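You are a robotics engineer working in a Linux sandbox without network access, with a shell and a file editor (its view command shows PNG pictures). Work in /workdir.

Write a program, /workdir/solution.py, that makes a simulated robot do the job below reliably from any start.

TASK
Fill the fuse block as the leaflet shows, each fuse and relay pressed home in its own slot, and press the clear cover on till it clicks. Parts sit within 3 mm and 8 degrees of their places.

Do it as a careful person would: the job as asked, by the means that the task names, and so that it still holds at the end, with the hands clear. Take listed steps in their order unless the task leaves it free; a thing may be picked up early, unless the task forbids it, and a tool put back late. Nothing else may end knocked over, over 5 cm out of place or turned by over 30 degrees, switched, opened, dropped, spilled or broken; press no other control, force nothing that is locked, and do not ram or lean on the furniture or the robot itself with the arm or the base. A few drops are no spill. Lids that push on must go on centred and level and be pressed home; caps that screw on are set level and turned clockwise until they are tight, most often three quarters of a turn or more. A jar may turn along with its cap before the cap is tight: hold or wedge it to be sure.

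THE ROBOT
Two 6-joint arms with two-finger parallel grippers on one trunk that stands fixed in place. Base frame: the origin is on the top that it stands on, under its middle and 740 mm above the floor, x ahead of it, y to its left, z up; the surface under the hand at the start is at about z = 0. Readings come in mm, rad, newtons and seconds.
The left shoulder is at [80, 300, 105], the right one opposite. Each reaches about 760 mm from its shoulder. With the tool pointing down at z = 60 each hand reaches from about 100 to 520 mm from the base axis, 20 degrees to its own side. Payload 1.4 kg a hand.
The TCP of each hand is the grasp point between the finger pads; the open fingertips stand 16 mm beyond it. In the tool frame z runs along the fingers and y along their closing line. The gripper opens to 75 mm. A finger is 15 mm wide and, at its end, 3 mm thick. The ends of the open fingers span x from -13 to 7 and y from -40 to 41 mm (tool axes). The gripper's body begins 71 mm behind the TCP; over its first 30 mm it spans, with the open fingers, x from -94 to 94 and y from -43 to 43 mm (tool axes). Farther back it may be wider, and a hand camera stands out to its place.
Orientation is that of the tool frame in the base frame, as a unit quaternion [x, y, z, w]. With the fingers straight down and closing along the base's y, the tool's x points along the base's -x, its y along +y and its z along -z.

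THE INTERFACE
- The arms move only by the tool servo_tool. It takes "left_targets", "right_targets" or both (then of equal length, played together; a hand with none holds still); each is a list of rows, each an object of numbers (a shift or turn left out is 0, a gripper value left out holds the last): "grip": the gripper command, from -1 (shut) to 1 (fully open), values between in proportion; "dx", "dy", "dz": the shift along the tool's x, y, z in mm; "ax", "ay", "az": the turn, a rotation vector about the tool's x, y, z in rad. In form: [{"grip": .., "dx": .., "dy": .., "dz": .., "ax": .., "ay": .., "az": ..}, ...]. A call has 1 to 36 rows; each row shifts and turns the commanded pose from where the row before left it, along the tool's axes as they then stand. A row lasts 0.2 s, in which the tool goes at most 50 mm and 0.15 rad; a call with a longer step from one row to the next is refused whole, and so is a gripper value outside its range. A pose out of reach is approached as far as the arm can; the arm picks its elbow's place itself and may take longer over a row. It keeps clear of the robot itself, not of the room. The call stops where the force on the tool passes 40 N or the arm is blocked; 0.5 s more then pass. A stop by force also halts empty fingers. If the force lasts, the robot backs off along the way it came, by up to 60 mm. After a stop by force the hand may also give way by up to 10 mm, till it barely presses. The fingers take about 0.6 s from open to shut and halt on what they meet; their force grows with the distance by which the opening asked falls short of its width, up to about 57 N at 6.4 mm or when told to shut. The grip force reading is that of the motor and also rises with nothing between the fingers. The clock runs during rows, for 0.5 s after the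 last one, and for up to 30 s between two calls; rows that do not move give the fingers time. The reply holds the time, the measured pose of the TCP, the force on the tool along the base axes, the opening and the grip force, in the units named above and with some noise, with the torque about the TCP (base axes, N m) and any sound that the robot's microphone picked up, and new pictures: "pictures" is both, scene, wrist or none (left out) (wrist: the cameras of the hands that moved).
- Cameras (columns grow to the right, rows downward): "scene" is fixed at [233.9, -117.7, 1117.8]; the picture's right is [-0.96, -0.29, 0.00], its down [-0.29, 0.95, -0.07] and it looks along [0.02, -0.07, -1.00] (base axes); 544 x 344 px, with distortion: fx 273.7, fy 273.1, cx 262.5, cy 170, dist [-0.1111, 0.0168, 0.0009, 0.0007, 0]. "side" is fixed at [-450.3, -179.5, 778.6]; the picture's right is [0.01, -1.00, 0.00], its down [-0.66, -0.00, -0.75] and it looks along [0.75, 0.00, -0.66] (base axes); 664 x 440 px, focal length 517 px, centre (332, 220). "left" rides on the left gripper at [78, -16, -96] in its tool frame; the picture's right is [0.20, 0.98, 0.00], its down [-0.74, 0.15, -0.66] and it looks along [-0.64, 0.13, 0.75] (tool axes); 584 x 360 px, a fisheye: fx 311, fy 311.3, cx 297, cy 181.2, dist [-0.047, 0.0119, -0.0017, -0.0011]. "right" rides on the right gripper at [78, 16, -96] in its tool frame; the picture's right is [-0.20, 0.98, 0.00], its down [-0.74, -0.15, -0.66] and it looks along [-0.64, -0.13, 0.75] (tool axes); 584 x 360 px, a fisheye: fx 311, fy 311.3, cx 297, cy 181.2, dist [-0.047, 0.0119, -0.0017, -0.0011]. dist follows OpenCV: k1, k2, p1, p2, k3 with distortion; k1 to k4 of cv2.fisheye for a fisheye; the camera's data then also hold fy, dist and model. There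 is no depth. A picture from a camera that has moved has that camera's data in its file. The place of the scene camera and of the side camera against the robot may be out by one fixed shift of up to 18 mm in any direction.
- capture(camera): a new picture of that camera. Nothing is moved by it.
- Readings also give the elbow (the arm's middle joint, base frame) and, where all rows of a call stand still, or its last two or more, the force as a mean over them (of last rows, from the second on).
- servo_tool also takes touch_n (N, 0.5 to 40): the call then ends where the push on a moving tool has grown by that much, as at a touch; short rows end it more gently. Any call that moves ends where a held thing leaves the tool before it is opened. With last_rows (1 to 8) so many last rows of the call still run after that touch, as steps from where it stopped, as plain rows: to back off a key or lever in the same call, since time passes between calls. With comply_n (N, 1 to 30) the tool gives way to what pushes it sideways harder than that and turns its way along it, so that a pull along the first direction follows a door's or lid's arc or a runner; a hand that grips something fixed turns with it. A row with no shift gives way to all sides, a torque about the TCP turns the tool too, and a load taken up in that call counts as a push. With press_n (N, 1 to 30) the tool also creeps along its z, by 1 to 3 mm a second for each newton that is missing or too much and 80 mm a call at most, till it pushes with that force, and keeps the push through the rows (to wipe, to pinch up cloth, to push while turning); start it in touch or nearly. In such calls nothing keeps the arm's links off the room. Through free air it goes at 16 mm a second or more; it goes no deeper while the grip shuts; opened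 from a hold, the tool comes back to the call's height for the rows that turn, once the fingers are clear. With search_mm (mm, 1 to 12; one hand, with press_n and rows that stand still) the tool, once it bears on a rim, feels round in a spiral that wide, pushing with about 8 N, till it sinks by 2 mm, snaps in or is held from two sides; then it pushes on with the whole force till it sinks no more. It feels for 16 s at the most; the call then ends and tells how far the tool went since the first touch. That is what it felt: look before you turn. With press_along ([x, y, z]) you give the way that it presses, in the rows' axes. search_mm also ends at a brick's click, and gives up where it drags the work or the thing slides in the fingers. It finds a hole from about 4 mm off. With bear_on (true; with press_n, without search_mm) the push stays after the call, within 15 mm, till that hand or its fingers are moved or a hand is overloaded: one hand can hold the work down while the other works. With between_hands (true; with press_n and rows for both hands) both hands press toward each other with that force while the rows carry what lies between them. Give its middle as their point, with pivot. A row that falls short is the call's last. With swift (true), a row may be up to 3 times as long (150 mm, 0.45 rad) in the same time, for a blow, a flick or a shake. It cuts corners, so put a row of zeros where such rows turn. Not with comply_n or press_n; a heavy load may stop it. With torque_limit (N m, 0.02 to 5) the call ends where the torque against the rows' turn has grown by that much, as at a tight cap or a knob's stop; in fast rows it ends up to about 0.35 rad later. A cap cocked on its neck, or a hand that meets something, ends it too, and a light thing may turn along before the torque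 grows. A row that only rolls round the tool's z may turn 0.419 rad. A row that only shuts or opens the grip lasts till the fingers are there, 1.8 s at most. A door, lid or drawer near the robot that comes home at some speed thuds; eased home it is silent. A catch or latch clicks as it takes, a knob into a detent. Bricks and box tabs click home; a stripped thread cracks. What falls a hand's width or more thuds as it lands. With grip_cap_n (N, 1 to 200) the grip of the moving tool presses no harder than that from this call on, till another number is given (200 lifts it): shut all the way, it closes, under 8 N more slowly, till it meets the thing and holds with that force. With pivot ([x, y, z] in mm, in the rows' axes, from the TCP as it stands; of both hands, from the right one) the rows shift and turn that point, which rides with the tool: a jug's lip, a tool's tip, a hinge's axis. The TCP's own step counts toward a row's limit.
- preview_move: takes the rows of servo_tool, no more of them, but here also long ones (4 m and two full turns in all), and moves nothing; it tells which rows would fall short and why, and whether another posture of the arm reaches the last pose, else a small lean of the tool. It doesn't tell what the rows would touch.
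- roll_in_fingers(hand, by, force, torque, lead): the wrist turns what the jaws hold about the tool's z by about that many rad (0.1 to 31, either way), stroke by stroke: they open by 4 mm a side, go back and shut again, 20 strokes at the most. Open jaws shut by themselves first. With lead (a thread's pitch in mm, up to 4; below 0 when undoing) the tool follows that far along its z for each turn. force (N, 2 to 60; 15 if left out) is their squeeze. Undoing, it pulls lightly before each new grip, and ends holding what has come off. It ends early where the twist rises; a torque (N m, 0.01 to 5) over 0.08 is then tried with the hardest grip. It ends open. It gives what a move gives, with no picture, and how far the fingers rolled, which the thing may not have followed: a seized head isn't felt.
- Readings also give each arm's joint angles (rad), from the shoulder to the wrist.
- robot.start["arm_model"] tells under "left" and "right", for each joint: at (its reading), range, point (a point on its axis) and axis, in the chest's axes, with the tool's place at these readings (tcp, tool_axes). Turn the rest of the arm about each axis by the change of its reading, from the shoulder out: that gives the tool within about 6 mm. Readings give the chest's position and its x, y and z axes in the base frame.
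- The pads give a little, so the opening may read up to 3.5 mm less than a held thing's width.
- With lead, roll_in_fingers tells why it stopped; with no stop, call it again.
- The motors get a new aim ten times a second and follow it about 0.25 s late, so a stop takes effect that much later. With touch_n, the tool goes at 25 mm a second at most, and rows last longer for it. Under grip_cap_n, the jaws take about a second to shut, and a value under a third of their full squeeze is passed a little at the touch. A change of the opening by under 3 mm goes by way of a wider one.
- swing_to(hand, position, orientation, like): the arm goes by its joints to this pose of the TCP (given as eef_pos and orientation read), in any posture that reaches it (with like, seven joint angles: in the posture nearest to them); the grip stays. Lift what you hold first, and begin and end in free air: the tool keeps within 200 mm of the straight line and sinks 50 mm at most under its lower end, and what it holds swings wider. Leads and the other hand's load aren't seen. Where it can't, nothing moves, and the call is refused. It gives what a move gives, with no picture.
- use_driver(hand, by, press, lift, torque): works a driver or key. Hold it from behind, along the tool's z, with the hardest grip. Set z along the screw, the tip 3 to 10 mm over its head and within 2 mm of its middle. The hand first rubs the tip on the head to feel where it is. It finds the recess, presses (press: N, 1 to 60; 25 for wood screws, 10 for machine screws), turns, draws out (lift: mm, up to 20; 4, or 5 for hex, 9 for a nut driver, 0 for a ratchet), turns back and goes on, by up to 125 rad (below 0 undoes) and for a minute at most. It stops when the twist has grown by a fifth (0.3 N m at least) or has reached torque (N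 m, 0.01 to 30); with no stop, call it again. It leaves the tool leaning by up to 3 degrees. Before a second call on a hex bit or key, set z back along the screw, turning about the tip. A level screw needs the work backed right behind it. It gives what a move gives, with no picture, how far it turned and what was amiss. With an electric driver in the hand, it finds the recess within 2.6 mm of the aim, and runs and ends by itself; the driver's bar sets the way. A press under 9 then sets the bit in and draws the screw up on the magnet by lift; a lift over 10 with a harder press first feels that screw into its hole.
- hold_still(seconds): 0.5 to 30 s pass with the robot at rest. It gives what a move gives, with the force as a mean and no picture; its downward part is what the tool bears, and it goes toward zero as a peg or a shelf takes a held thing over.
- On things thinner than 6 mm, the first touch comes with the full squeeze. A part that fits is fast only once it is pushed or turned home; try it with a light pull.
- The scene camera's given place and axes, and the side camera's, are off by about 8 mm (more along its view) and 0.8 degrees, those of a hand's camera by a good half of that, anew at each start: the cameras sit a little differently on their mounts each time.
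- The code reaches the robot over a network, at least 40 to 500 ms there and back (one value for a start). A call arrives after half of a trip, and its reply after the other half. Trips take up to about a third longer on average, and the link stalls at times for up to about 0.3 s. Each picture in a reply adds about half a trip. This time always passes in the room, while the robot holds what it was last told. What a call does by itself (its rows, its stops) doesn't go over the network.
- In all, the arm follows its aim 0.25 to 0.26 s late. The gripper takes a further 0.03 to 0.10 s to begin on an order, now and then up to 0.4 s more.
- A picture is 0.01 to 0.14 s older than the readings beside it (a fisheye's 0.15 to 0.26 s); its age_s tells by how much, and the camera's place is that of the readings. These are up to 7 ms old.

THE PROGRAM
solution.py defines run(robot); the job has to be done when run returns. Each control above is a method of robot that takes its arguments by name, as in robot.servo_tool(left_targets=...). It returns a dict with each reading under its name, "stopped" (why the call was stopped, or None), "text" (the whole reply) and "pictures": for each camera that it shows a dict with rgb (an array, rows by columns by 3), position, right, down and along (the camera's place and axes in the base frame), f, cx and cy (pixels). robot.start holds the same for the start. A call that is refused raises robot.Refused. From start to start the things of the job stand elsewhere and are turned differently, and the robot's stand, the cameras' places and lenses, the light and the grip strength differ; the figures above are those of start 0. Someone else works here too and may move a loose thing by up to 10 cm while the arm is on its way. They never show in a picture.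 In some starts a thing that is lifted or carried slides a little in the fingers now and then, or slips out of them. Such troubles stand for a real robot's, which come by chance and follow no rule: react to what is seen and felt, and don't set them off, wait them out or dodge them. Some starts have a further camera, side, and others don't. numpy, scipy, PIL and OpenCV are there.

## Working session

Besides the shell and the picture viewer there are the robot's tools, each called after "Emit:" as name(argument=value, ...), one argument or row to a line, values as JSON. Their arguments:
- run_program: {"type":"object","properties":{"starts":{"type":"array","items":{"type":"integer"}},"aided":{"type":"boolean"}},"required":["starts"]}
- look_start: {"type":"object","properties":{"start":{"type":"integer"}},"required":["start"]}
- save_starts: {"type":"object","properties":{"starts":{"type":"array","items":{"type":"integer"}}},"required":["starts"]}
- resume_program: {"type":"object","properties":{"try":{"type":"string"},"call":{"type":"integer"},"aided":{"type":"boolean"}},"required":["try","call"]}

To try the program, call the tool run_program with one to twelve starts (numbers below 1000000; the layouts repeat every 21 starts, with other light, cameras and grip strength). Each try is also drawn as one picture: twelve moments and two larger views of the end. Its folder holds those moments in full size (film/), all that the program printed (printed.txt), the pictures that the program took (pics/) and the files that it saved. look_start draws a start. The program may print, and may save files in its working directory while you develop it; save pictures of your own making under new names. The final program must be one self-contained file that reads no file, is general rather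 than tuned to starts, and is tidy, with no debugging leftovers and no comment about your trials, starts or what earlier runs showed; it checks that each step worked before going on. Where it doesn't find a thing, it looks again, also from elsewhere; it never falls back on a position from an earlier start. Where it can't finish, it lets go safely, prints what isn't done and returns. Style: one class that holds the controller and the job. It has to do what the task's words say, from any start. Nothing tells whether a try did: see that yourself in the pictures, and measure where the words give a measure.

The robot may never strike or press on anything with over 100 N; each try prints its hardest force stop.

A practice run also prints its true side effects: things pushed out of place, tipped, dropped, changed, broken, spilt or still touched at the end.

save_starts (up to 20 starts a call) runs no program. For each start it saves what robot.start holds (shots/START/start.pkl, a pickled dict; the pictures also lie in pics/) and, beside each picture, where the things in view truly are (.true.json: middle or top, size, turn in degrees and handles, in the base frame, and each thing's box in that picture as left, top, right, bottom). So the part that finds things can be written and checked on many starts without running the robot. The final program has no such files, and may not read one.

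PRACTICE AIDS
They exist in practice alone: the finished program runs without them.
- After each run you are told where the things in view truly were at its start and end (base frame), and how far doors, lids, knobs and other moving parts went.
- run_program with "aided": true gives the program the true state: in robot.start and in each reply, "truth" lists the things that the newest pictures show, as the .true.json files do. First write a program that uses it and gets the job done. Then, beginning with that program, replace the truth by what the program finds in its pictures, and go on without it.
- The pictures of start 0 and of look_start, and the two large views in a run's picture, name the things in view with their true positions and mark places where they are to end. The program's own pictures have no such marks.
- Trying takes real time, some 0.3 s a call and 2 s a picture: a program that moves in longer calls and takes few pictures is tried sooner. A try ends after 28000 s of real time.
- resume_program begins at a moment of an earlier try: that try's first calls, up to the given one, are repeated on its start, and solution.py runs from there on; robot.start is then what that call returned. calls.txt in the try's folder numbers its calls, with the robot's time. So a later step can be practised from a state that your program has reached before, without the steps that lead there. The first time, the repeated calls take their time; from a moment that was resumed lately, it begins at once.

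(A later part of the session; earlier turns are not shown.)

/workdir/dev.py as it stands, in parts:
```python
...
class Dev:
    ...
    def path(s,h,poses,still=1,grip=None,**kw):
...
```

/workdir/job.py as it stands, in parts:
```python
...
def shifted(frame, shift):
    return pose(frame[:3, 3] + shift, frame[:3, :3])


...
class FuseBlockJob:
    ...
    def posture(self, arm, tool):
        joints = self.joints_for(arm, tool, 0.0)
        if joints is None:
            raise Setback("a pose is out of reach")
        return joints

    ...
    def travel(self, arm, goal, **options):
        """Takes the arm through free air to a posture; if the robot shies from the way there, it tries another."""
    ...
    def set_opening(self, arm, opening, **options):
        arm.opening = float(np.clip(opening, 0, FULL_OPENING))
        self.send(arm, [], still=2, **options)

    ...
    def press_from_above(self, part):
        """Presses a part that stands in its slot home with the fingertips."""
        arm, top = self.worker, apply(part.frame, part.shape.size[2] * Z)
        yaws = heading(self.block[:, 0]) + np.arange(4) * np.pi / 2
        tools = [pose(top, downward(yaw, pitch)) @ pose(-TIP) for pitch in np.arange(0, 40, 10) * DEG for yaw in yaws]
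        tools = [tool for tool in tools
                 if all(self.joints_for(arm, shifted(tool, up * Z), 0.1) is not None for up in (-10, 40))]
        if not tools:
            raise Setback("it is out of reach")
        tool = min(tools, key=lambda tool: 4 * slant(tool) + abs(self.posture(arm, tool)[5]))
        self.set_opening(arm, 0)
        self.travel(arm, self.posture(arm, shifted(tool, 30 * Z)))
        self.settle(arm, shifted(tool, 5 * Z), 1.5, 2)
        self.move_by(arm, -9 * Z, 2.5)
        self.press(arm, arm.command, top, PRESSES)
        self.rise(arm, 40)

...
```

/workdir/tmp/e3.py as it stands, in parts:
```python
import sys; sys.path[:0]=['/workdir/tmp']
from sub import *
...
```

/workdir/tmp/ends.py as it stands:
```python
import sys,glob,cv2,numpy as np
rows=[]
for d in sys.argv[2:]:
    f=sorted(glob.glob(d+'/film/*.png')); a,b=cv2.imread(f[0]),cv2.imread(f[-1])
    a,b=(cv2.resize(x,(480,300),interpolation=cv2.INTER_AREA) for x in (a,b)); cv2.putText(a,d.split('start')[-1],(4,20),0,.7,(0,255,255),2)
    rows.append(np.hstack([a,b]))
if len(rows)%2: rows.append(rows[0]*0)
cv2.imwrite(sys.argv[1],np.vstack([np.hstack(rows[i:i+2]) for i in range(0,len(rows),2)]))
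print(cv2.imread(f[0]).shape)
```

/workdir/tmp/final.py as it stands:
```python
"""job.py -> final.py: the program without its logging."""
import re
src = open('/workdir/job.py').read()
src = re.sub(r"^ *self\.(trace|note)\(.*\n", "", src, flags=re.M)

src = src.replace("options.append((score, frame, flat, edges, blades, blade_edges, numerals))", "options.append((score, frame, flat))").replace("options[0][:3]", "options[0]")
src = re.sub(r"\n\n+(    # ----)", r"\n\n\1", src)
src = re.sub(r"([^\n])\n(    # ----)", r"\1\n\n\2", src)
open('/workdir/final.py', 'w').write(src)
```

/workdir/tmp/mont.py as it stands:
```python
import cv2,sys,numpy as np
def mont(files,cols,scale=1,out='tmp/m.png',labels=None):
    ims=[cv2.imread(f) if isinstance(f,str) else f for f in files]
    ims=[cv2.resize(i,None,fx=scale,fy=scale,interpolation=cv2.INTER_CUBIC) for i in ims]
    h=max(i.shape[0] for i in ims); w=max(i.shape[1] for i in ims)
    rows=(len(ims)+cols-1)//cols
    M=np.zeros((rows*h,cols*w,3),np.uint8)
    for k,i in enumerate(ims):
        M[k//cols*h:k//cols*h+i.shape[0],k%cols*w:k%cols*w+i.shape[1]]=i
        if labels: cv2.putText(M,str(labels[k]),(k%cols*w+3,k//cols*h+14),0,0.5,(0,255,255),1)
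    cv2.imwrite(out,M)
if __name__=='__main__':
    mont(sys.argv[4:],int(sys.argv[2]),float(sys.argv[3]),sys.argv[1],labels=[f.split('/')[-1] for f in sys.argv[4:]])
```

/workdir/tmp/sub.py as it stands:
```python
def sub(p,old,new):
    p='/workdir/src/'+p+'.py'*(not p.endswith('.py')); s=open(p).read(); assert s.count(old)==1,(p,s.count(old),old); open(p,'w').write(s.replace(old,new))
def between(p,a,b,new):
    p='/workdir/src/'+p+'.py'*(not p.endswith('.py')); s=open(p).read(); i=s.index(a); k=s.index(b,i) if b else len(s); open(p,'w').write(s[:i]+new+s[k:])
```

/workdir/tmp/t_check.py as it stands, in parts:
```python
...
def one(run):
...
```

```bash
cd /workdir; cat > tmp/e4.py <<'EOF'
import sys; sys.path[:0]=['/workdir/tmp']
from sub import *
sub('h_hand','''        self.set_opening(arm, 0)
        self.travel(arm, self.posture(arm, shifted(tool, 30 * Z)))
''','''        self.travel(arm, self.posture(arm, shifted(tool, 30 * Z)))
        self.set_opening(arm, 0)
''')
sub('h_hand','''"""Presses a part that stands in its slot home with the fingertips."""''','''"""Presses a part that stands in its slot home with the fingertips, which shut only once they are clear."""''')
EOF
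python3 tmp/e4.py; sh build.sh; python3 tmp/lint.py job.py | grep -v persist; python3 tmp/final.py; cp final.py solution.py; cp final.py final_059.py; rm -rf src_059; cp -r src src_059; grep -n "trace\|pickle\|open(\|self.note" solution.py; awk 'length>120' solution.py | wc -l; python3 -c "import solution"; diff final_056.py solution.py; OMP_NUM_THREADS=1 python3 tmp/t_boot.py 1021 1000
```

```text
0
366,367d365
<         self.slots = [Record(kind=kind, colour=colour, place=pose(place), part=None, tries=0, setbacks=0)
<                       for kind, colour, place in places]
368a367,368
>         self.slots = [Record(kind=kind, colour=colour, place=pose(place), patch=patch, part=None, tries=0, setbacks=0)
>                       for (kind, colour, place), patch in zip(places, self.face_patches + [None])]
2016c2016
<         """Presses a part that stands in its slot home with the fingertips."""
---
>         """Presses a part that stands in its slot home with the fingertips, which shut only once they are clear."""
2025d2024
<         self.set_opening(arm, 0)
2026a2026
>         self.set_opening(arm, 0)
2174a2175,2186
>     def is_empty(self, slot, view, block):
>         """Whether a view shows no colour where a slot's fuse should be, or a relay's socket bare; None if hidden."""
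>         size, patch = slot.part.shape.size, slot.patch
>         spots = grid(size[:2] * 0.6, 1) + size[2] * Z if slot.colour in HUES else grid(np.array(patch[2:]) + 4, 1)
>         pixels = project(view, apply(block @ slot.place, spots.reshape(-1, 3)))
>         if sample(view.free, pixels).min() < 0.5:
>             return None
>         if slot.colour not in HUES:
>             return self.match_patch(view, inverse(block) @ view.pose, patch, 3)[0] > 0.7
>         colours = sample(view.colours, pixels)
>         return np.mean(np.ptp(colours, axis=1) > 15 + 0.2 * colours.max(1)) < 0.1
> 
2176,2187c2188,2200
<         """Looks at the block from above; a part whose top does not show in its slot is lost."""
<         slots = self.slots[:-1]
<         tops = [apply(part.frame, grid(part.shape.size[:2] * 0.6, 1).reshape(-1, 3) + part.shape.size[2] * Z)
<                 for part in (slot.part for slot in slots)]
<         middle, spots = self.block[:3, 3], np.array([top.mean(0) for top in tops])
<         view = self.look_at([middle], (190, 240),
<                             lambda trial: self.shows(trial, spots).min() * unit(trial.pose[:3, 3] - middle)[2] ** 4)
<         for slot, top in zip(slots, tops) if view else ():
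<             pixels = project(view, top)
<             colours = sample(view.colours, pixels)
<             shown = np.ptp(colours, axis=1) > 22 if slot.colour in HUES else colours.min(1) > 75
<             if sample(view.free, pixels).min() > 0.5 and shown.mean() < 0.15:
---
>         """Looks at the block from above until each filled slot has been seen; a part that is not there is lost."""
>         unseen, middle = [slot for slot in self.slots if slot.part], self.block[:3, 3]
>         for _ in range(3):
>             spots = np.array([apply(slot.part.frame, slot.part.shape.corners[:8]) for slot in unseen]).reshape(-1, 3)
>             view = unseen and self.look_at([middle], (190, 240), lambda trial: (
>                 self.shows(trial, spots).reshape(-1, 8).min(1).mean() * unit(trial.pose[:3, 3] - middle)[2]) ** 4)
>             if not view:
>                 return
>             block = self.seen_block(view, self.block)
>             verdicts = [(slot, self.is_empty(slot, view, block)) for slot in unseen]
>             unseen = [slot for slot, empty in verdicts if empty is None]
>             for slot in (slot for slot, empty in verdicts if empty):
>                 print("%s %s: it has come out of its slot" % (slot.colour, slot.kind))
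2203c2216
<                 if slot.kind != "cover" and all(each.part for each in self.slots[:-1]):
---
>                 if slot.kind != "cover" and all(each.part for each in step):
1021 L13 ok block [ 349. -236.] -45 leaf [ -7. -28.] -1 right 5s
1000 L13 ok block [ 370. -246.] -45 leaf [  7. -16.] -0 right 5s
```

Emit:
run_program(
  starts=[1064,1046,1047,1048,1049,1050],
)

```text
start 1064: the program ran to its end; ended at 1091 s after 518 calls; force stops 0; side effects: none; picture: runs/059_start1064/film.png
truly, at the start (base frame, mm): red small fuse middle [197.0, 552.0, 10.0], turned 154.0 degrees; blue small fuse middle [184.0, 324.0, 10.0], turned -174.0 degrees; yellow small fuse middle [425.0, 344.0, 10.0], turned 104.0 degrees; blue small fuse middle [429.0, 507.0, 10.0], turned -42.0 degrees; green maxi fuse middle [164.0, 279.0, 5.0], turned -13.0 degrees; orange maxi fuse middle [264.0, 708.0, 5.0], turned -147.0 degrees; green maxi fuse middle [444.0, 659.0, 5.0], turned 44.0 degrees; white cube relay middle [287.0, -148.0, 19.0], turned -40.0 degrees; grey cube relay middle [157.0, -3.0, 19.0], turned 69.0 degrees; grey cube relay middle [440.0, 231.0, 19.0], turned -130.0 degrees; clear fuse cover middle [537.0, -16.0, 33.0], turned -65.0 degrees; leaflet middle [625.0, 361.0, 133.0], turned -89.0 degrees; fuse holder middle [305.0, 550.0, 9.0], turned -90.0 degrees; relay holder middle [265.0, 10.0, 9.0], turned -90.0 degrees
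truly, at the end (base frame, mm): red small fuse middle [269.0, 350.0, 48.0], turned 90.0 degrees; blue small fuse middle [269.0, 315.0, 47.0], turned 90.0 degrees; yellow small fuse middle [269.0, 280.0, 48.0], turned 90.0 degrees; blue small fuse middle [269.0, 245.0, 47.0], turned -90.0 degrees; red small fuse middle [269.0, 210.0, 47.0], turned 90.0 degrees; green maxi fuse middle [300.0, 222.0, 48.0], turned 90.0 degrees; orange maxi fuse middle [300.0, 280.0, 48.0], turned 90.0 degrees; green maxi fuse middle [300.0, 338.0, 48.0], turned 90.0 degrees; white cube relay middle [345.0, 338.0, 52.0], turned -90.0 degrees; grey cube relay middle [345.0, 280.0, 52.0], turned -90.0 degrees; grey cube relay middle [345.0, 222.0, 52.0], turned -90.0 degrees; clear fuse cover middle [310.0, 280.0, 66.0], turned -90.0 degrees; fuse holder middle [305.0, 550.0, 9.0], turned -90.0 degrees; thermostat box middle [-390.0, -560.0, 20.0], turned 180.0 degrees
green maxi: the arm was stopped on its way
green maxi: the arm was stopped on its way
All parts are home and the cover is on.

start 1046: the program ran to its end; ended at 1035 s after 474 calls; force stops 0; side effects: none; picture: runs/059_start1046/film.png
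truly, at the start (base frame, mm): red small fuse middle [257.0, 66.0, 10.0], turned 48.0 degrees; blue small fuse middle [407.0, -122.0, 10.0], turned -154.0 degrees; yellow small fuse middle [103.0, -40.0, 10.0], turned -51.0 degrees; blue small fuse middle [288.0, 42.0, 10.0], turned -175.0 degrees; red small fuse middle [428.0, -70.0, 10.0], turned -25.0 degrees; green maxi fuse middle [146.0, -64.0, 23.0], turned 133.0 degrees; orange maxi fuse middle [264.0, -270.0, 5.0], turned -23.0 degrees; green maxi fuse middle [175.0, 100.0, 5.0], turned -75.0 degrees; white cube relay middle [349.0, -503.0, 19.0], turned 173.0 degrees; grey cube relay middle [515.0, -305.0, 19.0], turned 36.0 degrees; grey cube relay middle [337.0, -404.0, 19.0], turned 104.0 degrees; clear fuse cover middle [681.0, -370.0, 33.0], turned -60.0 degrees; relay holder middle [534.0, -442.0, 9.0], turned -45.0 degrees; leaflet middle [519.0, 29.0, 133.0], turned -46.0 degrees; fuse holder middle [180.0, -32.0, 9.0], turned -45.0 degrees
truly, at the end (base frame, mm): red small fuse middle [395.0, -298.0, 47.0], turned -45.0 degrees; blue small fuse middle [371.0, -273.0, 47.0], turned -45.0 degrees; yellow small fuse middle [346.0, -248.0, 48.0], turned -45.0 degrees; blue small fuse middle [321.0, -223.0, 47.0], turned 135.0 degrees; red small fuse middle [296.0, -199.0, 47.0], turned -45.0 degrees; green maxi fuse middle [327.0, -185.0, 49.0], turned 135.0 degrees; orange maxi fuse middle [367.0, -226.0, 48.0], turned 135.0 degrees; green maxi fuse middle [409.0, -267.0, 48.0], turned 135.0 degrees; white cube relay middle [359.0, -153.0, 52.0], turned -45.0 degrees; grey cube relay middle [441.0, -235.0, 52.0], turned -45.0 degrees; grey cube relay middle [400.0, -195.0, 52.0], turned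 -44.0 degrees; clear fuse cover middle [375.0, -219.0, 66.0], turned 135.0 degrees
blue small: the fingers did not close on it squarely
All parts are home and the cover is on.

start 1047: the program ran to its end; ended at 1153 s after 531 calls; force stops 0; side effects: none; picture: runs/059_start1047/film.png
truly, at the start (base frame, mm): red small fuse middle [421.0, -19.0, 10.0], turned 45.0 degrees; blue small fuse middle [165.0, 9.0, 10.0], turned -48.0 degrees; yellow small fuse middle [224.0, -179.0, 10.0], turned -135.0 degrees; blue small fuse middle [181.0, -74.0, 10.0], turned 111.0 degrees; red small fuse middle [432.0, -138.0, 10.0], turned 143.0 degrees; green maxi fuse middle [481.0, -168.0, 5.0], turned 25.0 degrees; orange maxi fuse middle [444.0, -77.0, 5.0], turned -67.0 degrees; green maxi fuse middle [335.0, -73.0, 8.0], turned -156.0 degrees; white cube relay middle [354.0, -661.0, 19.0], turned 145.0 degrees; grey cube relay middle [434.0, -233.0, 19.0], turned -172.0 degrees; grey cube relay middle [194.0, -308.0, 19.0], turned 61.0 degrees; clear fuse cover middle [517.0, -567.0, 33.0], turned 10.0 degrees; leaflet middle [621.0, -205.0, 133.0], turned -89.0 degrees; relay holder middle [265.0, -490.0, 9.0], turned -90.0 degrees; fuse holder middle [305.0, 50.0, 9.0], turned -90.0 degrees
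truly, at the end (base frame, mm): red small fuse middle [269.0, -150.0, 47.0], turned 90.0 degrees; blue small fuse middle [269.0, -185.0, 47.0], turned -90.0 degrees; yellow small fuse middle [269.0, -220.0, 47.0], turned 90.0 degrees; blue small fuse middle [269.0, -255.0, 47.0], turned 90.0 degrees; red small fuse middle [269.0, -290.0, 47.0], turned 90.0 degrees; green maxi fuse middle [300.0, -162.0, 48.0], turned 90.0 degrees; orange maxi fuse middle [300.0, -220.0, 48.0], turned 90.0 degrees; green maxi fuse middle [300.0, -278.0, 48.0], turned 90.0 degrees; white cube relay middle [345.0, -162.0, 52.0], turned -90.0 degrees; grey cube relay middle [345.0, -220.0, 52.0], turned -90.0 degrees; grey cube relay middle [345.0, -278.0, 52.0], turned -91.0 degrees; clear fuse cover middle [310.0, -220.0, 66.0], turned 90.0 degrees; relay holder middle [265.0, -490.0, 9.0], turned -90.0 degrees
green maxi: it does not lie as thought
All parts are home and the cover is on.

start 1048: the program ran to its end; ended at 1153 s after 492 calls; force stops 0; side effects: none; picture: runs/059_start1048/film.png
truly, at the start (base frame, mm): red small fuse middle [400.0, -89.0, 10.0], turned -106.0 degrees; blue small fuse middle [346.0, -8.0, 10.0], turned -32.0 degrees; yellow small fuse middle [389.0, -122.0, 10.0], turned 171.0 degrees; blue small fuse middle [395.0, 0.0, 10.0], turned -96.0 degrees; red small fuse middle [187.0, 138.0, 10.0], turned -44.0 degrees; green maxi fuse middle [396.0, -263.0, 5.0], turned -119.0 degrees; orange maxi fuse middle [179.0, 46.0, 5.0], turned -132.0 degrees; green maxi fuse middle [147.0, -230.0, 5.0], turned -93.0 degrees; white cube relay middle [275.0, -322.0, 19.0], turned -173.0 degrees; grey cube relay middle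 [122.0, -103.0, 19.0], turned 88.0 degrees; grey cube relay middle [374.0, -226.0, 14.0], turned 37.0 degrees; clear fuse cover middle [387.0, -479.0, 33.0], turned -12.0 degrees; leaflet middle [548.0, -157.0, 133.0], turned -86.0 degrees; relay holder middle [215.0, -440.0, 9.0], turned -90.0 degrees; fuse holder middle [255.0, 100.0, 9.0], turned -90.0 degrees
truly, at the end (base frame, mm): red small fuse middle [219.0, -240.0, 47.0], turned -90.0 degrees; blue small fuse middle [219.0, -205.0, 47.0], turned -90.0 degrees; yellow small fuse middle [219.0, -170.0, 47.0], turned 90.0 degrees; blue small fuse middle [219.0, -135.0, 47.0], turned -90.0 degrees; red small fuse middle [219.0, -100.0, 47.0], turned -90.0 degrees; green maxi fuse middle [250.0, -112.0, 48.0], turned 90.0 degrees; orange maxi fuse middle [250.0, -170.0, 48.0], turned 90.0 degrees; green maxi fuse middle [250.0, -228.0, 49.0], turned 90.0 degrees; white cube relay middle [295.0, -112.0, 52.0], turned -89.0 degrees; grey cube relay middle [295.0, -228.0, 52.0], turned -90.0 degrees; grey cube relay middle [295.0, -171.0, 53.0], turned -90.0 degrees; clear fuse cover middle [260.0, -170.0, 66.0], turned 90.0 degrees; relay holder middle [215.0, -440.0, 9.0], turned -90.0 degrees
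All parts are home and the cover is on.

start 1049: the program ran to its end; ended at 1196 s after 530 calls; force stops 0; side effects: none; picture: runs/059_start1049/film.png
truly, at the start (base frame, mm): red small fuse middle [161.0, 110.0, 10.0], turned -2.0 degrees; blue small fuse middle [499.0, -163.0, 10.0], turned 115.0 degrees; yellow small fuse middle [190.0, -191.0, 10.0], turned -119.0 degrees; blue small fuse middle [397.0, -83.0, 10.0], turned -72.0 degrees; red small fuse middle [325.0, -313.0, 3.0], turned 133.0 degrees; green maxi fuse middle [485.0, -104.0, 5.0], turned 78.0 degrees; orange maxi fuse middle [347.0, -47.0, 5.0], turned -67.0 degrees; green maxi fuse middle [422.0, -132.0, 5.0], turned 70.0 degrees; white cube relay middle [483.0, -511.0, 19.0], turned -51.0 degrees; grey cube relay middle [421.0, -438.0, 19.0], turned 16.0 degrees; grey cube relay middle [553.0, -383.0, 19.0], turned -55.0 degrees; clear fuse cover middle [655.0, -331.0, 33.0], turned -50.0 degrees; relay holder middle [534.0, -442.0, 9.0], turned -45.0 degrees; fuse holder middle [180.0, -32.0, 9.0], turned -45.0 degrees; leaflet middle [593.0, -1.0, 133.0], turned -45.0 degrees
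truly, at the end (base frame, mm): red small fuse middle [296.0, -199.0, 47.0], turned -45.0 degrees; blue small fuse middle [370.0, -273.0, 47.0], turned 135.0 degrees; yellow small fuse middle [346.0, -248.0, 47.0], turned -45.0 degrees; blue small fuse middle [321.0, -223.0, 47.0], turned -45.0 degrees; red small fuse middle [395.0, -298.0, 47.0], turned 135.0 degrees; green maxi fuse middle [409.0, -267.0, 48.0], turned 135.0 degrees; orange maxi fuse middle [368.0, -226.0, 48.0], turned 135.0 degrees; green maxi fuse middle [327.0, -185.0, 48.0], turned 135.0 degrees; white cube relay middle [358.0, -154.0, 52.0], turned -45.0 degrees; grey cube relay middle [441.0, -235.0, 52.0], turned -45.0 degrees; grey cube relay middle [400.0, -194.0, 52.0], turned -45.0 degrees; clear fuse cover middle [375.0, -219.0, 66.0], turned -45.0 degrees
green maxi: it does not lie as thought
green maxi: it does not lie as thought
green maxi: it does not lie as thought
green maxi: it does not lie as thought
All parts are home and the cover is on.

start 1050: the program ran to its end; ended at 1560 s after 650 calls; force stops 0; side effects: none; picture: runs/059_start1050/film.png
truly, at the start (base frame, mm): red small fuse middle [351.0, -4.0, 10.0], turned 166.0 degrees; blue small fuse middle [410.0, -51.0, 10.0], turned 127.0 degrees; yellow small fuse middle [109.0, 120.0, 10.0], turned -11.0 degrees; blue small fuse middle [218.0, -35.0, 10.0], turned 105.0 degrees; red small fuse middle [346.0, -56.0, 10.0], turned -127.0 degrees; green maxi fuse middle [280.0, -16.0, 16.0], turned 142.0 degrees; orange maxi fuse middle [180.0, 248.0, 5.0], turned 61.0 degrees; green maxi fuse middle [113.0, -166.0, 5.0], turned -154.0 degrees; white cube relay middle [289.0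, -320.0, 19.0], turned -96.0 degrees; grey cube relay middle [338.0, -428.0, 19.0], turned 160.0 degrees; grey cube relay middle [599.0, -407.0, 19.0], turned 155.0 degrees; clear fuse cover middle [539.0, -246.0, 33.0], turned -25.0 degrees; relay holder middle [463.0, -371.0, 9.0], turned -45.0 degrees; leaflet middle [512.0, 83.0, 133.0], turned -47.0 degrees; fuse holder middle [110.0, 39.0, 9.0], turned -45.0 degrees
truly, at the end (base frame, mm): red small fuse middle [226.0, -128.0, 47.0], turned 135.0 degrees; blue small fuse middle [250.0, -153.0, 47.0], turned 135.0 degrees; yellow small fuse middle [275.0, -178.0, 47.0], turned 135.0 degrees; blue small fuse middle [300.0, -202.0, 47.0], turned -45.0 degrees; red small fuse middle [325.0, -227.0, 47.0], turned 135.0 degrees; green maxi fuse middle [338.0, -197.0, 49.0], turned 135.0 degrees; orange maxi fuse middle [297.0, -156.0, 48.0], turned 135.0 degrees; green maxi fuse middle [256.0, -115.0, 48.0], turned 135.0 degrees; white cube relay middle [288.0, -83.0, 52.0], turned -45.0 degrees; grey cube relay middle [370.0, -165.0, 52.0], turned -45.0 degrees; grey cube relay middle [329.0, -124.0, 52.0], turned -45.0 degrees; clear fuse cover middle [304.0, -148.0, 66.0], turned -45.0 degrees
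green maxi: it does not lie as thought
green maxi: it does not lie as thought
green maxi: it does not lie as thought
green maxi: it does not lie as thought
green maxi: it does not lie as thought
green maxi: it does not lie as thought
green maxi: it does not lie as thought
grey relay: it does not lie as thought
All parts are home and the cover is on.
```

Emit:
run_program(
  starts=[1051,1052,1053,1054,1055,1056],
)

```text
start 1051: the program ran to its end; ended at 1596 s after 622 calls; force stops 0; side effects: none; picture: runs/060_start1051/film.png
truly, at the start (base frame, mm): red small fuse middle [188.0, 159.0, 10.0], turned 19.0 degrees; yellow small fuse middle [341.0, 185.0, 10.0], turned 144.0 degrees; blue small fuse middle [155.0, -121.0, 10.0], turned 144.0 degrees; red small fuse middle [132.0, 28.0, 10.0], turned 9.0 degrees; green maxi fuse middle [104.0, -107.0, 5.0], turned 39.0 degrees; orange maxi fuse middle [377.0, 120.0, 5.0], turned 39.0 degrees; green maxi fuse middle [403.0, -4.0, 5.0], turned 134.0 degrees; white cube relay middle [310.0, -540.0, 19.0], turned 36.0 degrees; grey cube relay middle [381.0, -116.0, 19.0], turned -143.0 degrees; grey cube relay middle [373.0, -306.0, 19.0], turned 18.0 degrees; clear fuse cover middle [436.0, -454.0, 33.0], turned -104.0 degrees; relay holder middle [215.0, -440.0, 9.0], turned -90.0 degrees; fuse holder middle [255.0, 100.0, 9.0], turned -90.0 degrees; leaflet middle [565.0, -78.0, 133.0], turned -91.0 degrees
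truly, at the end (base frame, mm): red small fuse middle [219.0, -240.0, 48.0], turned -90.0 degrees; yellow small fuse middle [219.0, -170.0, 47.0], turned 90.0 degrees; blue small fuse middle [219.0, -205.0, 47.0], turned 90.0 degrees; red small fuse middle [219.0, -100.0, 48.0], turned -90.0 degrees; green maxi fuse middle [250.0, -228.0, 49.0], turned 90.0 degrees; orange maxi fuse middle [250.0, -170.0, 48.0], turned 90.0 degrees; green maxi fuse middle [250.0, -112.0, 48.0], turned 90.0 degrees; white cube relay middle [295.0, -112.0, 52.0], turned -90.0 degrees; grey cube relay middle [295.0, -228.0, 52.0], turned -90.0 degrees; grey cube relay middle [295.0, -170.0, 52.0], turned -90.0 degrees; clear fuse cover middle [260.0, -170.0, 66.0], turned 90.0 degrees; relay holder middle [215.0, -440.0, 9.0], turned -90.0 degrees
blue small: the arm was stopped on its way
blue small: there is no clear way
green maxi: it does not lie as thought
green maxi: it does not lie as thought
All parts are home and the cover is on.

start 1052: the program ran to its end; ended at 1141 s after 560 calls; force stops 0; side effects: none; picture: runs/060_start1052/film.png
truly, at the start (base frame, mm): red small fuse middle [188.0, -44.0, 10.0], turned 115.0 degrees; blue small fuse middle [462.0, -69.0, 10.0], turned 36.0 degrees; yellow small fuse middle [208.0, -186.0, 10.0], turned -161.0 degrees; blue small fuse middle [429.0, -89.0, 10.0], turned -123.0 degrees; red small fuse middle [225.0, -109.0, 7.0], turned -177.0 degrees; green maxi fuse middle [423.0, 87.0, 5.0], turned -160.0 degrees; orange maxi fuse middle [282.0, 226.0, 5.0], turned 21.0 degrees; green maxi fuse middle [395.0, 23.0, 5.0], turned -14.0 degrees; white cube relay middle [120.0, -442.0, 19.0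], turned -150.0 degrees; grey cube relay middle [167.0, -213.0, 19.0], turned 143.0 degrees; grey cube relay middle [287.0, -623.0, 19.0], turned -152.0 degrees; clear fuse cover middle [418.0, -576.0, 33.0], turned 100.0 degrees; leaflet middle [621.0, -227.0, 133.0], turned -89.0 degrees; relay holder middle [265.0, -490.0, 9.0], turned -90.0 degrees; fuse holder middle [305.0, 50.0, 9.0], turned -90.0 degrees
truly, at the end (base frame, mm): red small fuse middle [269.0, -290.0, 47.0], turned 90.0 degrees; blue small fuse middle [269.0, -185.0, 47.0], turned 90.0 degrees; yellow small fuse middle [269.0, -220.0, 47.0], turned 90.0 degrees; blue small fuse middle [269.0, -255.0, 47.0], turned -90.0 degrees; red small fuse middle [269.0, -150.0, 47.0], turned 90.0 degrees; green maxi fuse middle [300.0, -162.0, 48.0], turned 90.0 degrees; orange maxi fuse middle [300.0, -220.0, 48.0], turned 90.0 degrees; green maxi fuse middle [300.0, -278.0, 49.0], turned 90.0 degrees; white cube relay middle [345.0, -162.0, 52.0], turned -90.0 degrees; grey cube relay middle [345.0, -220.0, 52.0], turned -90.0 degrees; grey cube relay middle [345.0, -278.0, 52.0], turned -90.0 degrees; clear fuse cover middle [310.0, -220.0, 66.0], turned 90.0 degrees; relay holder middle [265.0, -490.0, 9.0], turned -90.0 degrees
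black cover: it is not between the fingers
All parts are home and the cover is on.

start 1053: the program ran to its end; ended at 964 s after 463 calls; force stops 0; side effects: none; picture: runs/060_start1053/film.png
truly, at the start (base frame, mm): red small fuse middle [295.0, 46.0, 10.0], turned -110.0 degrees; blue small fuse middle [527.0, -206.0, 3.0], turned -143.0 degrees; yellow small fuse middle [76.0, -56.0, 3.0], turned -126.0 degrees; blue small fuse middle [231.0, 11.0, 10.0], turned -14.0 degrees; red small fuse middle [308.0, -39.0, 10.0], turned 87.0 degrees; green maxi fuse middle [413.0, -87.0, 5.0], turned 131.0 degrees; orange maxi fuse middle [349.0, -16.0, 5.0], turned 138.0 degrees; green maxi fuse middle [105.0, -63.0, 5.0], turned -52.0 degrees; white cube relay middle [562.0, -270.0, 19.0], turned 59.0 degrees; grey cube relay middle [472.0, -140.0, 19.0], turned -11.0 degrees; grey cube relay middle [349.0, -376.0, 19.0], turned 20.0 degrees; clear fuse cover middle [691.0, -374.0, 33.0], turned -27.0 degrees; relay holder middle [534.0, -442.0, 9.0], turned -45.0 degrees; fuse holder middle [180.0, -32.0, 9.0], turned -45.0 degrees; leaflet middle [548.0, 1.0, 133.0], turned -47.0 degrees
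truly, at the end (base frame, mm): red small fuse middle [296.0, -199.0, 47.0], turned -45.0 degrees; blue small fuse middle [370.0, -273.0, 47.0], turned -45.0 degrees; yellow small fuse middle [346.0, -248.0, 47.0], turned 135.0 degrees; blue small fuse middle [321.0, -223.0, 47.0], turned -45.0 degrees; red small fuse middle [395.0, -298.0, 48.0], turned 135.0 degrees; green maxi fuse middle [409.0, -267.0, 49.0], turned 135.0 degrees; orange maxi fuse middle [368.0, -226.0, 48.0], turned 135.0 degrees; green maxi fuse middle [327.0, -185.0, 48.0], turned 135.0 degrees; white cube relay middle [359.0, -153.0, 52.0], turned -45.0 degrees; grey cube relay middle [400.0, -194.0, 52.0], turned -45.0 degrees; grey cube relay middle [441.0, -236.0, 52.0], turned -45.0 degrees; clear fuse cover middle [375.0, -219.0, 66.0], turned -45.0 degrees
All parts are home and the cover is on.

start 1054: the program ran to its end; ended at 1390 s after 639 calls; force stops 0; side effects: none; picture: runs/060_start1054/film.png
truly, at the start (base frame, mm): red small fuse middle [398.0, -67.0, 10.0], turned -113.0 degrees; yellow small fuse middle [185.0, 113.0, 10.0], turned 54.0 degrees; blue small fuse middle [364.0, -59.0, 3.0], turned 112.0 degrees; red small fuse middle [247.0, -146.0, 3.0], turned 130.0 degrees; green maxi fuse middle [296.0, 46.0, 5.0], turned 3.0 degrees; orange maxi fuse middle [193.0, 55.0, 5.0], turned 91.0 degrees; green maxi fuse middle [345.0, -20.0, 5.0], turned 166.0 degrees; white cube relay middle [638.0, -447.0, 14.0], turned 150.0 degrees; grey cube relay middle [455.0, -519.0, 19.0], turned -38.0 degrees; grey cube relay middle [458.0, -472.0, 14.0], turned -115.0 degrees; clear fuse cover middle [609.0, -307.0, 33.0], turned 138.0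 degrees; fuse holder middle [184.0, -23.0, 9.0], turned -38.0 degrees; leaflet middle [573.0, 7.0, 133.0], turned -45.0 degrees; relay holder middle [534.0, -442.0, 9.0], turned -45.0 degrees
truly, at the end (base frame, mm): red small fuse middle [296.0, -199.0, 47.0], turned -45.0 degrees; yellow small fuse middle [346.0, -248.0, 47.0], turned -45.0 degrees; blue small fuse middle [370.0, -273.0, 47.0], turned -45.0 degrees; red small fuse middle [395.0, -297.0, 47.0], turned 135.0 degrees; green maxi fuse middle [409.0, -267.0, 48.0], turned 135.0 degrees; orange maxi fuse middle [368.0, -226.0, 48.0], turned 135.0 degrees; green maxi fuse middle [327.0, -185.0, 48.0], turned 135.0 degrees; white cube relay middle [359.0, -153.0, 52.0], turned -45.0 degrees; grey cube relay middle [400.0, -194.0, 53.0], turned -45.0 degrees; grey cube relay middle [441.0, -235.0, 52.0], turned -45.0 degrees; clear fuse cover middle [375.0, -219.0, 66.0], turned 135.0 degrees; pin holder middle [-336.0, 647.0, 10.0], turned -45.0 degrees
red small: the fingers did not close on it squarely
green maxi: it does not lie as thought
white relay: there is no clear way
white relay: there is no clear way
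white relay: there is no clear way
All parts are home and the cover is on.

start 1055: the program ran to its end; ended at 1232 s after 613 calls; force stops 0; side effects: none; picture: runs/060_start1055/film.png
truly, at the start (base frame, mm): red small fuse middle [342.0, 204.0, 10.0], turned -24.0 degrees; blue small fuse middle [421.0, -264.0, 10.0], turned -115.0 degrees; yellow small fuse middle [379.0, -27.0, 10.0], turned -126.0 degrees; blue small fuse middle [348.0, 126.0, 3.0], turned 109.0 degrees; red small fuse middle [223.0, -219.0, 3.0], turned 2.0 degrees; green maxi fuse middle [454.0, 147.0, 5.0], turned 75.0 degrees; orange maxi fuse middle [264.0, -74.0, 9.0], turned 51.0 degrees; green maxi fuse middle [380.0, 65.0, 5.0], turned -136.0 degrees; white cube relay middle [175.0, -332.0, 19.0], turned -97.0 degrees; grey cube relay middle [195.0, -120.0, 19.0], turned -130.0 degrees; grey cube relay middle [371.0, -634.0, 19.0], turned -161.0 degrees; clear fuse cover middle [486.0, -483.0, 33.0], turned 112.0 degrees; leaflet middle [590.0, -120.0, 133.0], turned -95.0 degrees; relay holder middle [265.0, -490.0, 9.0], turned -90.0 degrees; fuse holder middle [282.0, 55.0, 9.0], turned -97.0 degrees
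truly, at the end (base frame, mm): blue small fuse middle [269.0, -255.0, 47.0], turned -90.0 degrees; yellow small fuse middle [269.0, -220.0, 47.0], turned -90.0 degrees; blue small fuse middle [269.0, -185.0, 47.0], turned 90.0 degrees; red small fuse middle [269.0, -290.0, 47.0], turned 90.0 degrees; green maxi fuse middle [300.0, -278.0, 48.0], turned 90.0 degrees; orange maxi fuse middle [300.0, -220.0, 48.0], turned 90.0 degrees; green maxi fuse middle [300.0, -162.0, 48.0], turned 90.0 degrees; white cube relay middle [345.0, -162.0, 52.0], turned -90.0 degrees; grey cube relay middle [345.0, -278.0, 52.0], turned -90.0 degrees; grey cube relay middle [345.0, -220.0, 52.0], turned -90.0 degrees; clear fuse cover middle [310.0, -220.0, 66.0], turned -90.0 degrees; relay holder middle [265.0, -490.0, 9.0], turned -90.0 degrees
orange maxi: the fingers did not close on it squarely
white relay: the hand was stopped above it
All parts are home and the cover is on.

start 1056: the program ran to its end; ended at 1020 s after 467 calls; force stops 1, the hardest at 40 N; side effects: none; picture: runs/060_start1056/film.png
truly, at the start (base frame, mm): red small fuse middle [208.0, 45.0, 10.0], turned -128.0 degrees; blue small fuse middle [93.0, -104.0, 10.0], turned 75.0 degrees; yellow small fuse middle [162.0, -163.0, 10.0], turned -72.0 degrees; red small fuse middle [329.0, -333.0, 10.0], turned -1.0 degrees; green maxi fuse middle [359.0, -25.0, 5.0], turned 111.0 degrees; orange maxi fuse middle [254.0, 72.0, 5.0], turned 54.0 degrees; green maxi fuse middle [508.0, -150.0, 5.0], turned 106.0 degrees; white cube relay middle [367.0, -380.0, 19.0], turned -175.0 degrees; grey cube relay middle [413.0, -83.0, 19.0], turned 9.0 degrees; grey cube relay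 middle [557.0, -198.0, 19.0], turned 18.0 degrees; clear fuse cover middle [666.0, -379.0, 33.0], turned 137.0 degrees; relay holder middle [534.0, -442.0, 9.0], turned -45.0 degrees; fuse holder middle [180.0, -32.0, 9.0], turned -45.0 degrees; leaflet middle [593.0, -1.0, 133.0], turned -45.0 degrees
truly, at the end (base frame, mm): red small fuse middle [296.0, -199.0, 47.0], turned 135.0 degrees; yellow small fuse middle [346.0, -248.0, 47.0], turned -45.0 degrees; red small fuse middle [395.0, -298.0, 47.0], turned 135.0 degrees; green maxi fuse middle [409.0, -267.0, 48.0], turned 135.0 degrees; orange maxi fuse middle [368.0, -226.0, 48.0], turned 135.0 degrees; green maxi fuse middle [327.0, -185.0, 48.0], turned 135.0 degrees; white cube relay middle [359.0, -153.0, 52.0], turned -45.0 degrees; grey cube relay middle [400.0, -194.0, 52.0], turned -46.0 degrees; grey cube relay middle [441.0, -236.0, 52.0], turned -46.0 degrees; clear fuse cover middle [375.0, -219.0, 66.0], turned 135.0 degrees
black cover: stopped in row 7 (right hand): the held thing left the tool; the commanded pose is now the measured one
All parts are home and the cover is on.
```

```bash
cd /workdir; ls -d runs/*_start{1064,1046,1047,1048,1049,1050,1051,1052,1053,1054,1055,1056}; python3 tmp/ends.py tmp/endsA.png runs/*_start{1064,1046,1047,1048,1049,1050}; python3 tmp/ends.py tmp/endsB.png runs/*_start{1051,1052,1053,1054,1055,1056}
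```

```text
runs/059_start1046
runs/059_start1047
runs/059_start1048
runs/059_start1049
runs/059_start1050
runs/059_start1064
runs/060_start1051
runs/060_start1052
runs/060_start1053
runs/060_start1054
runs/060_start1055
runs/060_start1056
(400, 640, 3)
(400, 640, 3)
```

View /workdir/tmp/endsA.png

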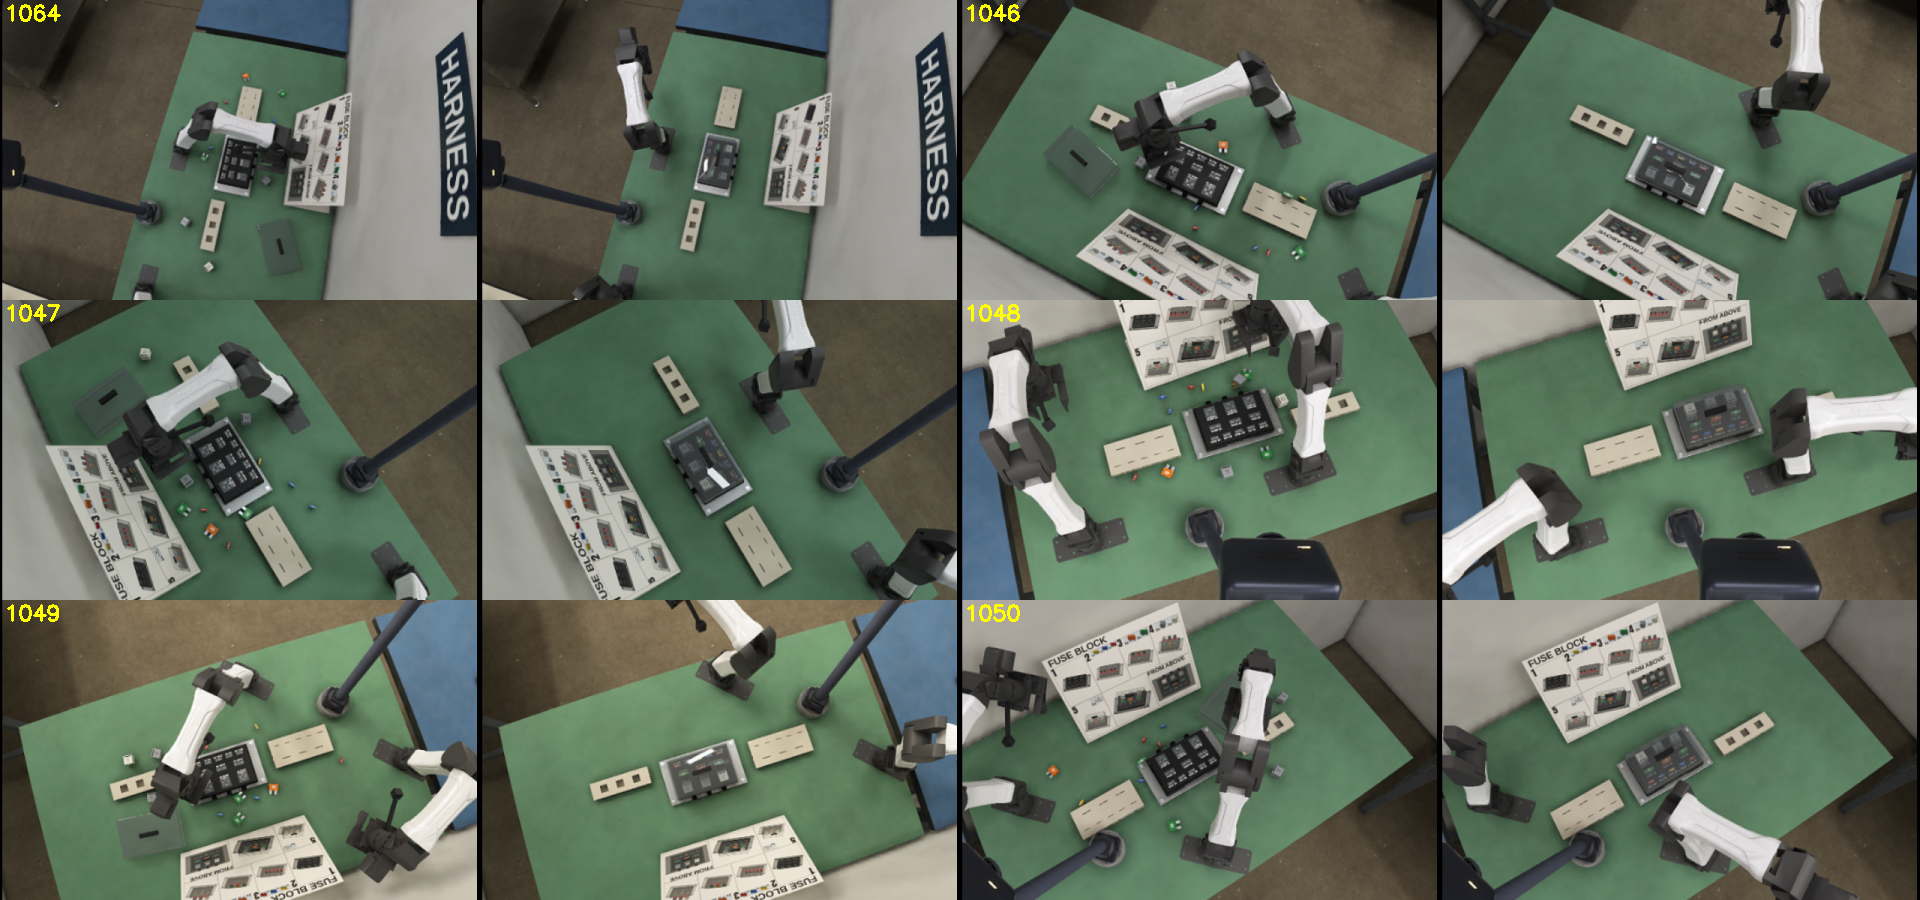

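View /workdir/tmp/endsB.png

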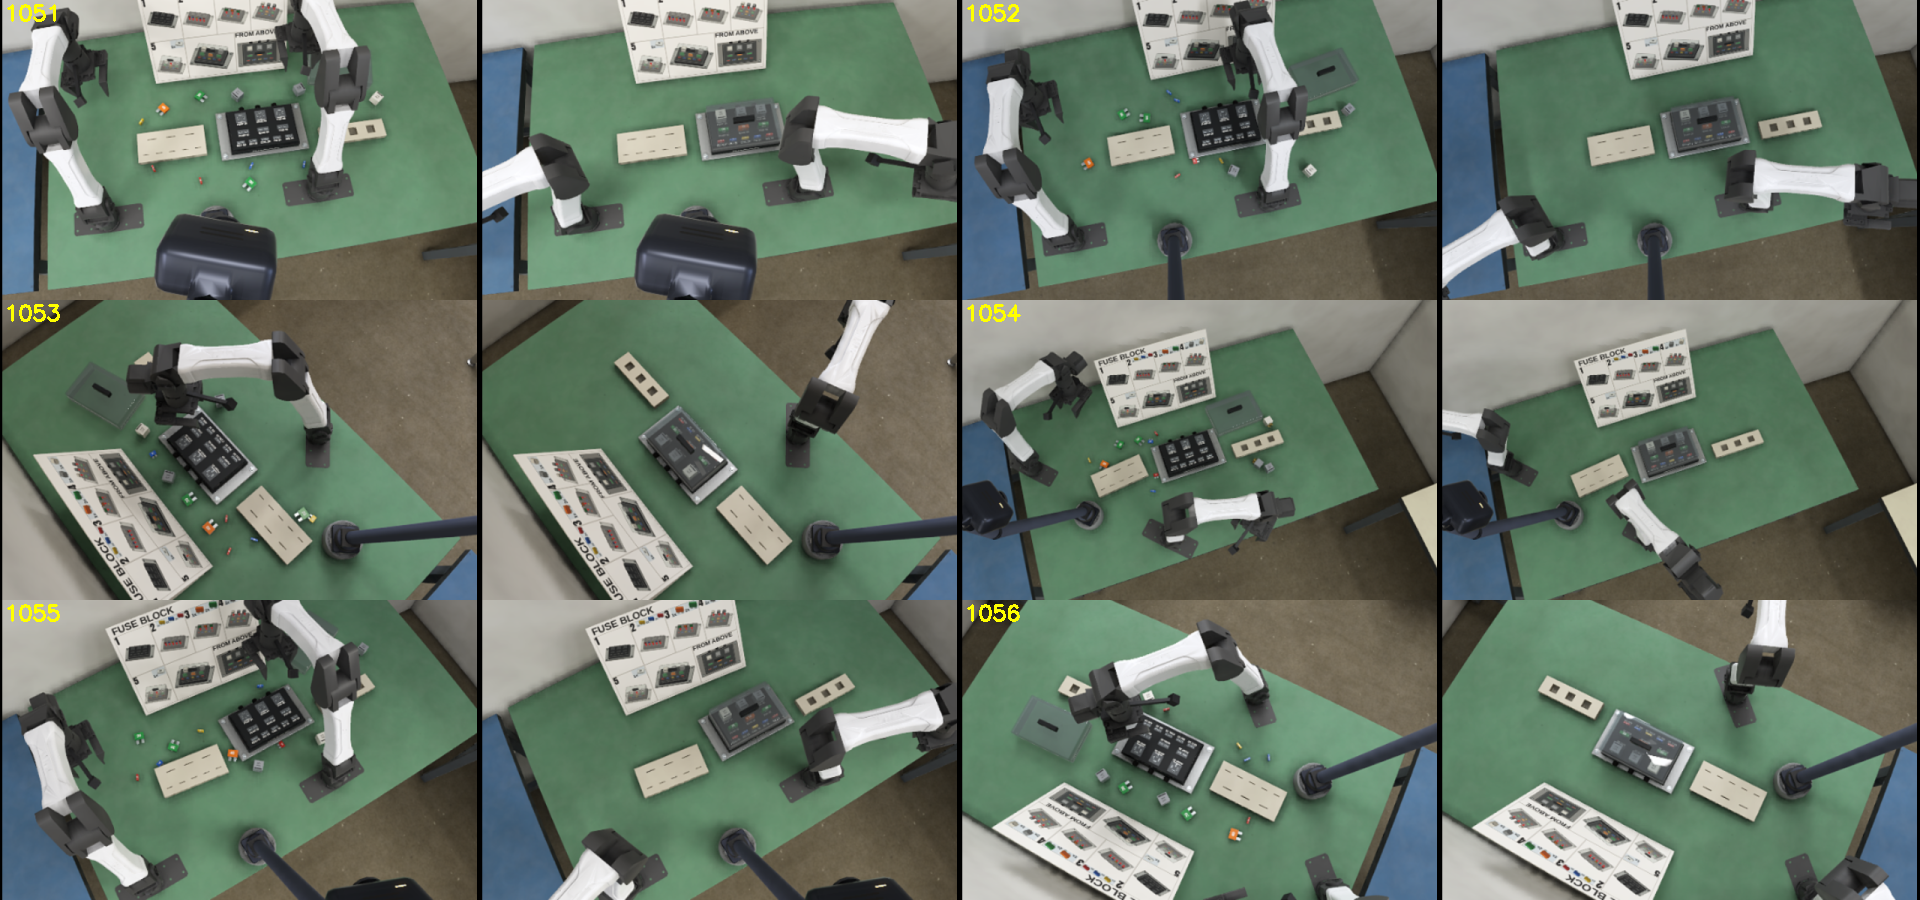

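```bash
cd /workdir; cat > tmp/t_last.py <<'EOF'
import sys,glob,json; sys.path[:0]=['/workdir','/workdir/tmp']
from t_check import *
from mont import mont
ims=[];labs=[]
for s in (1051,1054,1055,1056):
    run='/workdir/runs/060_start%d'%s
    res=[(f,row) for f,early,row in one(run) if not early]
    for f,row in res: print(s,f.split('/')[-1],(row[:8,1]*100).astype(int))
    best=max((r for r in res),key=lambda r:(r[1][:8,1].min()>0.3,r[0]))[0]
    last=sorted(glob.glob(run+'/pics/*_right.png'))[-1]
    for f in (best[:-5]+'.png',last): ims.append(cv2.imread(f)); labs.append('%d %s'%(s,f.split('/')[-1]))
    e=cv2.imread(sorted(glob.glob(run+'/film/*.png'))[-1]); 
mont(ims,2,1.25,'/workdir/tmp/last.png',labs)
EOF
OMP_NUM_THREADS=1 python3 tmp/t_last.py; cmp solution.py runs/060_start1056/solution.py && cmp solution.py runs/059_start1064/solution.py && echo same; grep -n "#" solution.py | grep -v "# ----" | cut -c1-170
```

```text
1051 505_right.json [ 0 72 84 93 72  0 62  0]
1051 543_right.json [27 78 78 96 78 34  0 41]
1051 579_right.json [ 63  84  84 100  81  51  66  51]
1051 612_right.json [ 0  0  0  0 54  0 64 53]
1051 637_right.json [72 69  0  0  0 52  0  0]
1051 659_right.json [ 63  96  78 100  75  48  61  46]
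1054 537_right.json [  0   0  81 100  78  50  62  48]
1054 651_right.json [69 84 81 81 72 47 70 46]
1055 524_right.json [ 0  0  0 42 78 48  0 48]
1055 527_right.json [66 87 63 93 66 47  0 15]
1055 558_right.json [ 69  90  87 100  75  47  64  48]
1055 647_right.json [63 96 87 87 87 47 63 50]
1056 369_right.json [84 63 87 93 84 53 65 50]
1056 379_right.json [ 0  0 12 90 75 61 73 52]
1056 442_right.json [69 63 78 81 90 50 71 52]
1056 445_right.json [72 75 72 75 78 54 61 54]
same
17:# The arms: joint ranges and link lengths.
25:STIFFNESS = np.array([80e3, 80e3, 80e3, 10e3, 10e3, 10e3])  # N mm per rad
26:TUCKED = np.array([-0.72, 2.17, 1.38, 0])  # the middle joints, with the hand drawn in close to the shoulder
28:TRUNK = np.array([  # rods as x and z of both ends, and radius: the foot, the space over it, the mast, the head
31:# The gripper, in the tool frame.
34:FINGER_PROFILE = (  # z, x of the back edge, thickness; the front edge is straight
39:# The block, in a frame on the middle of its face: x along the rows, y toward the relays.
42:BENCH_LOW, BENCH_HIGH = np.array([-650, -370]), np.array([650, 400])  # a wall stands at its far edge
44:NEAREST_X = -30  # in the base frame; nothing is looked for behind the trunk
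46:PLAN = (  # the leaflet's steps in order: kind, colour and place of each part
51:SOCKETS = {  # printed pad, and its slots as x, y, width, depth
58:# The parts, in a frame under the middle of the body: x along the width, z toward the top.
59:# The cover's handle counts as its body.
349:TROUBLES = (Setback, ValueError, cv2.error)  # the last two come from a fit that a poor picture leaves without data
542:                # The robot keeps clear of itself by more than was thought, and has dropped the remaining rows.
1422:        # Grey is darker than white and, which tells more in uneven light, bluer.
1726:            # It is let go short of a quarter turn, and tips the rest of the way by itself.
```

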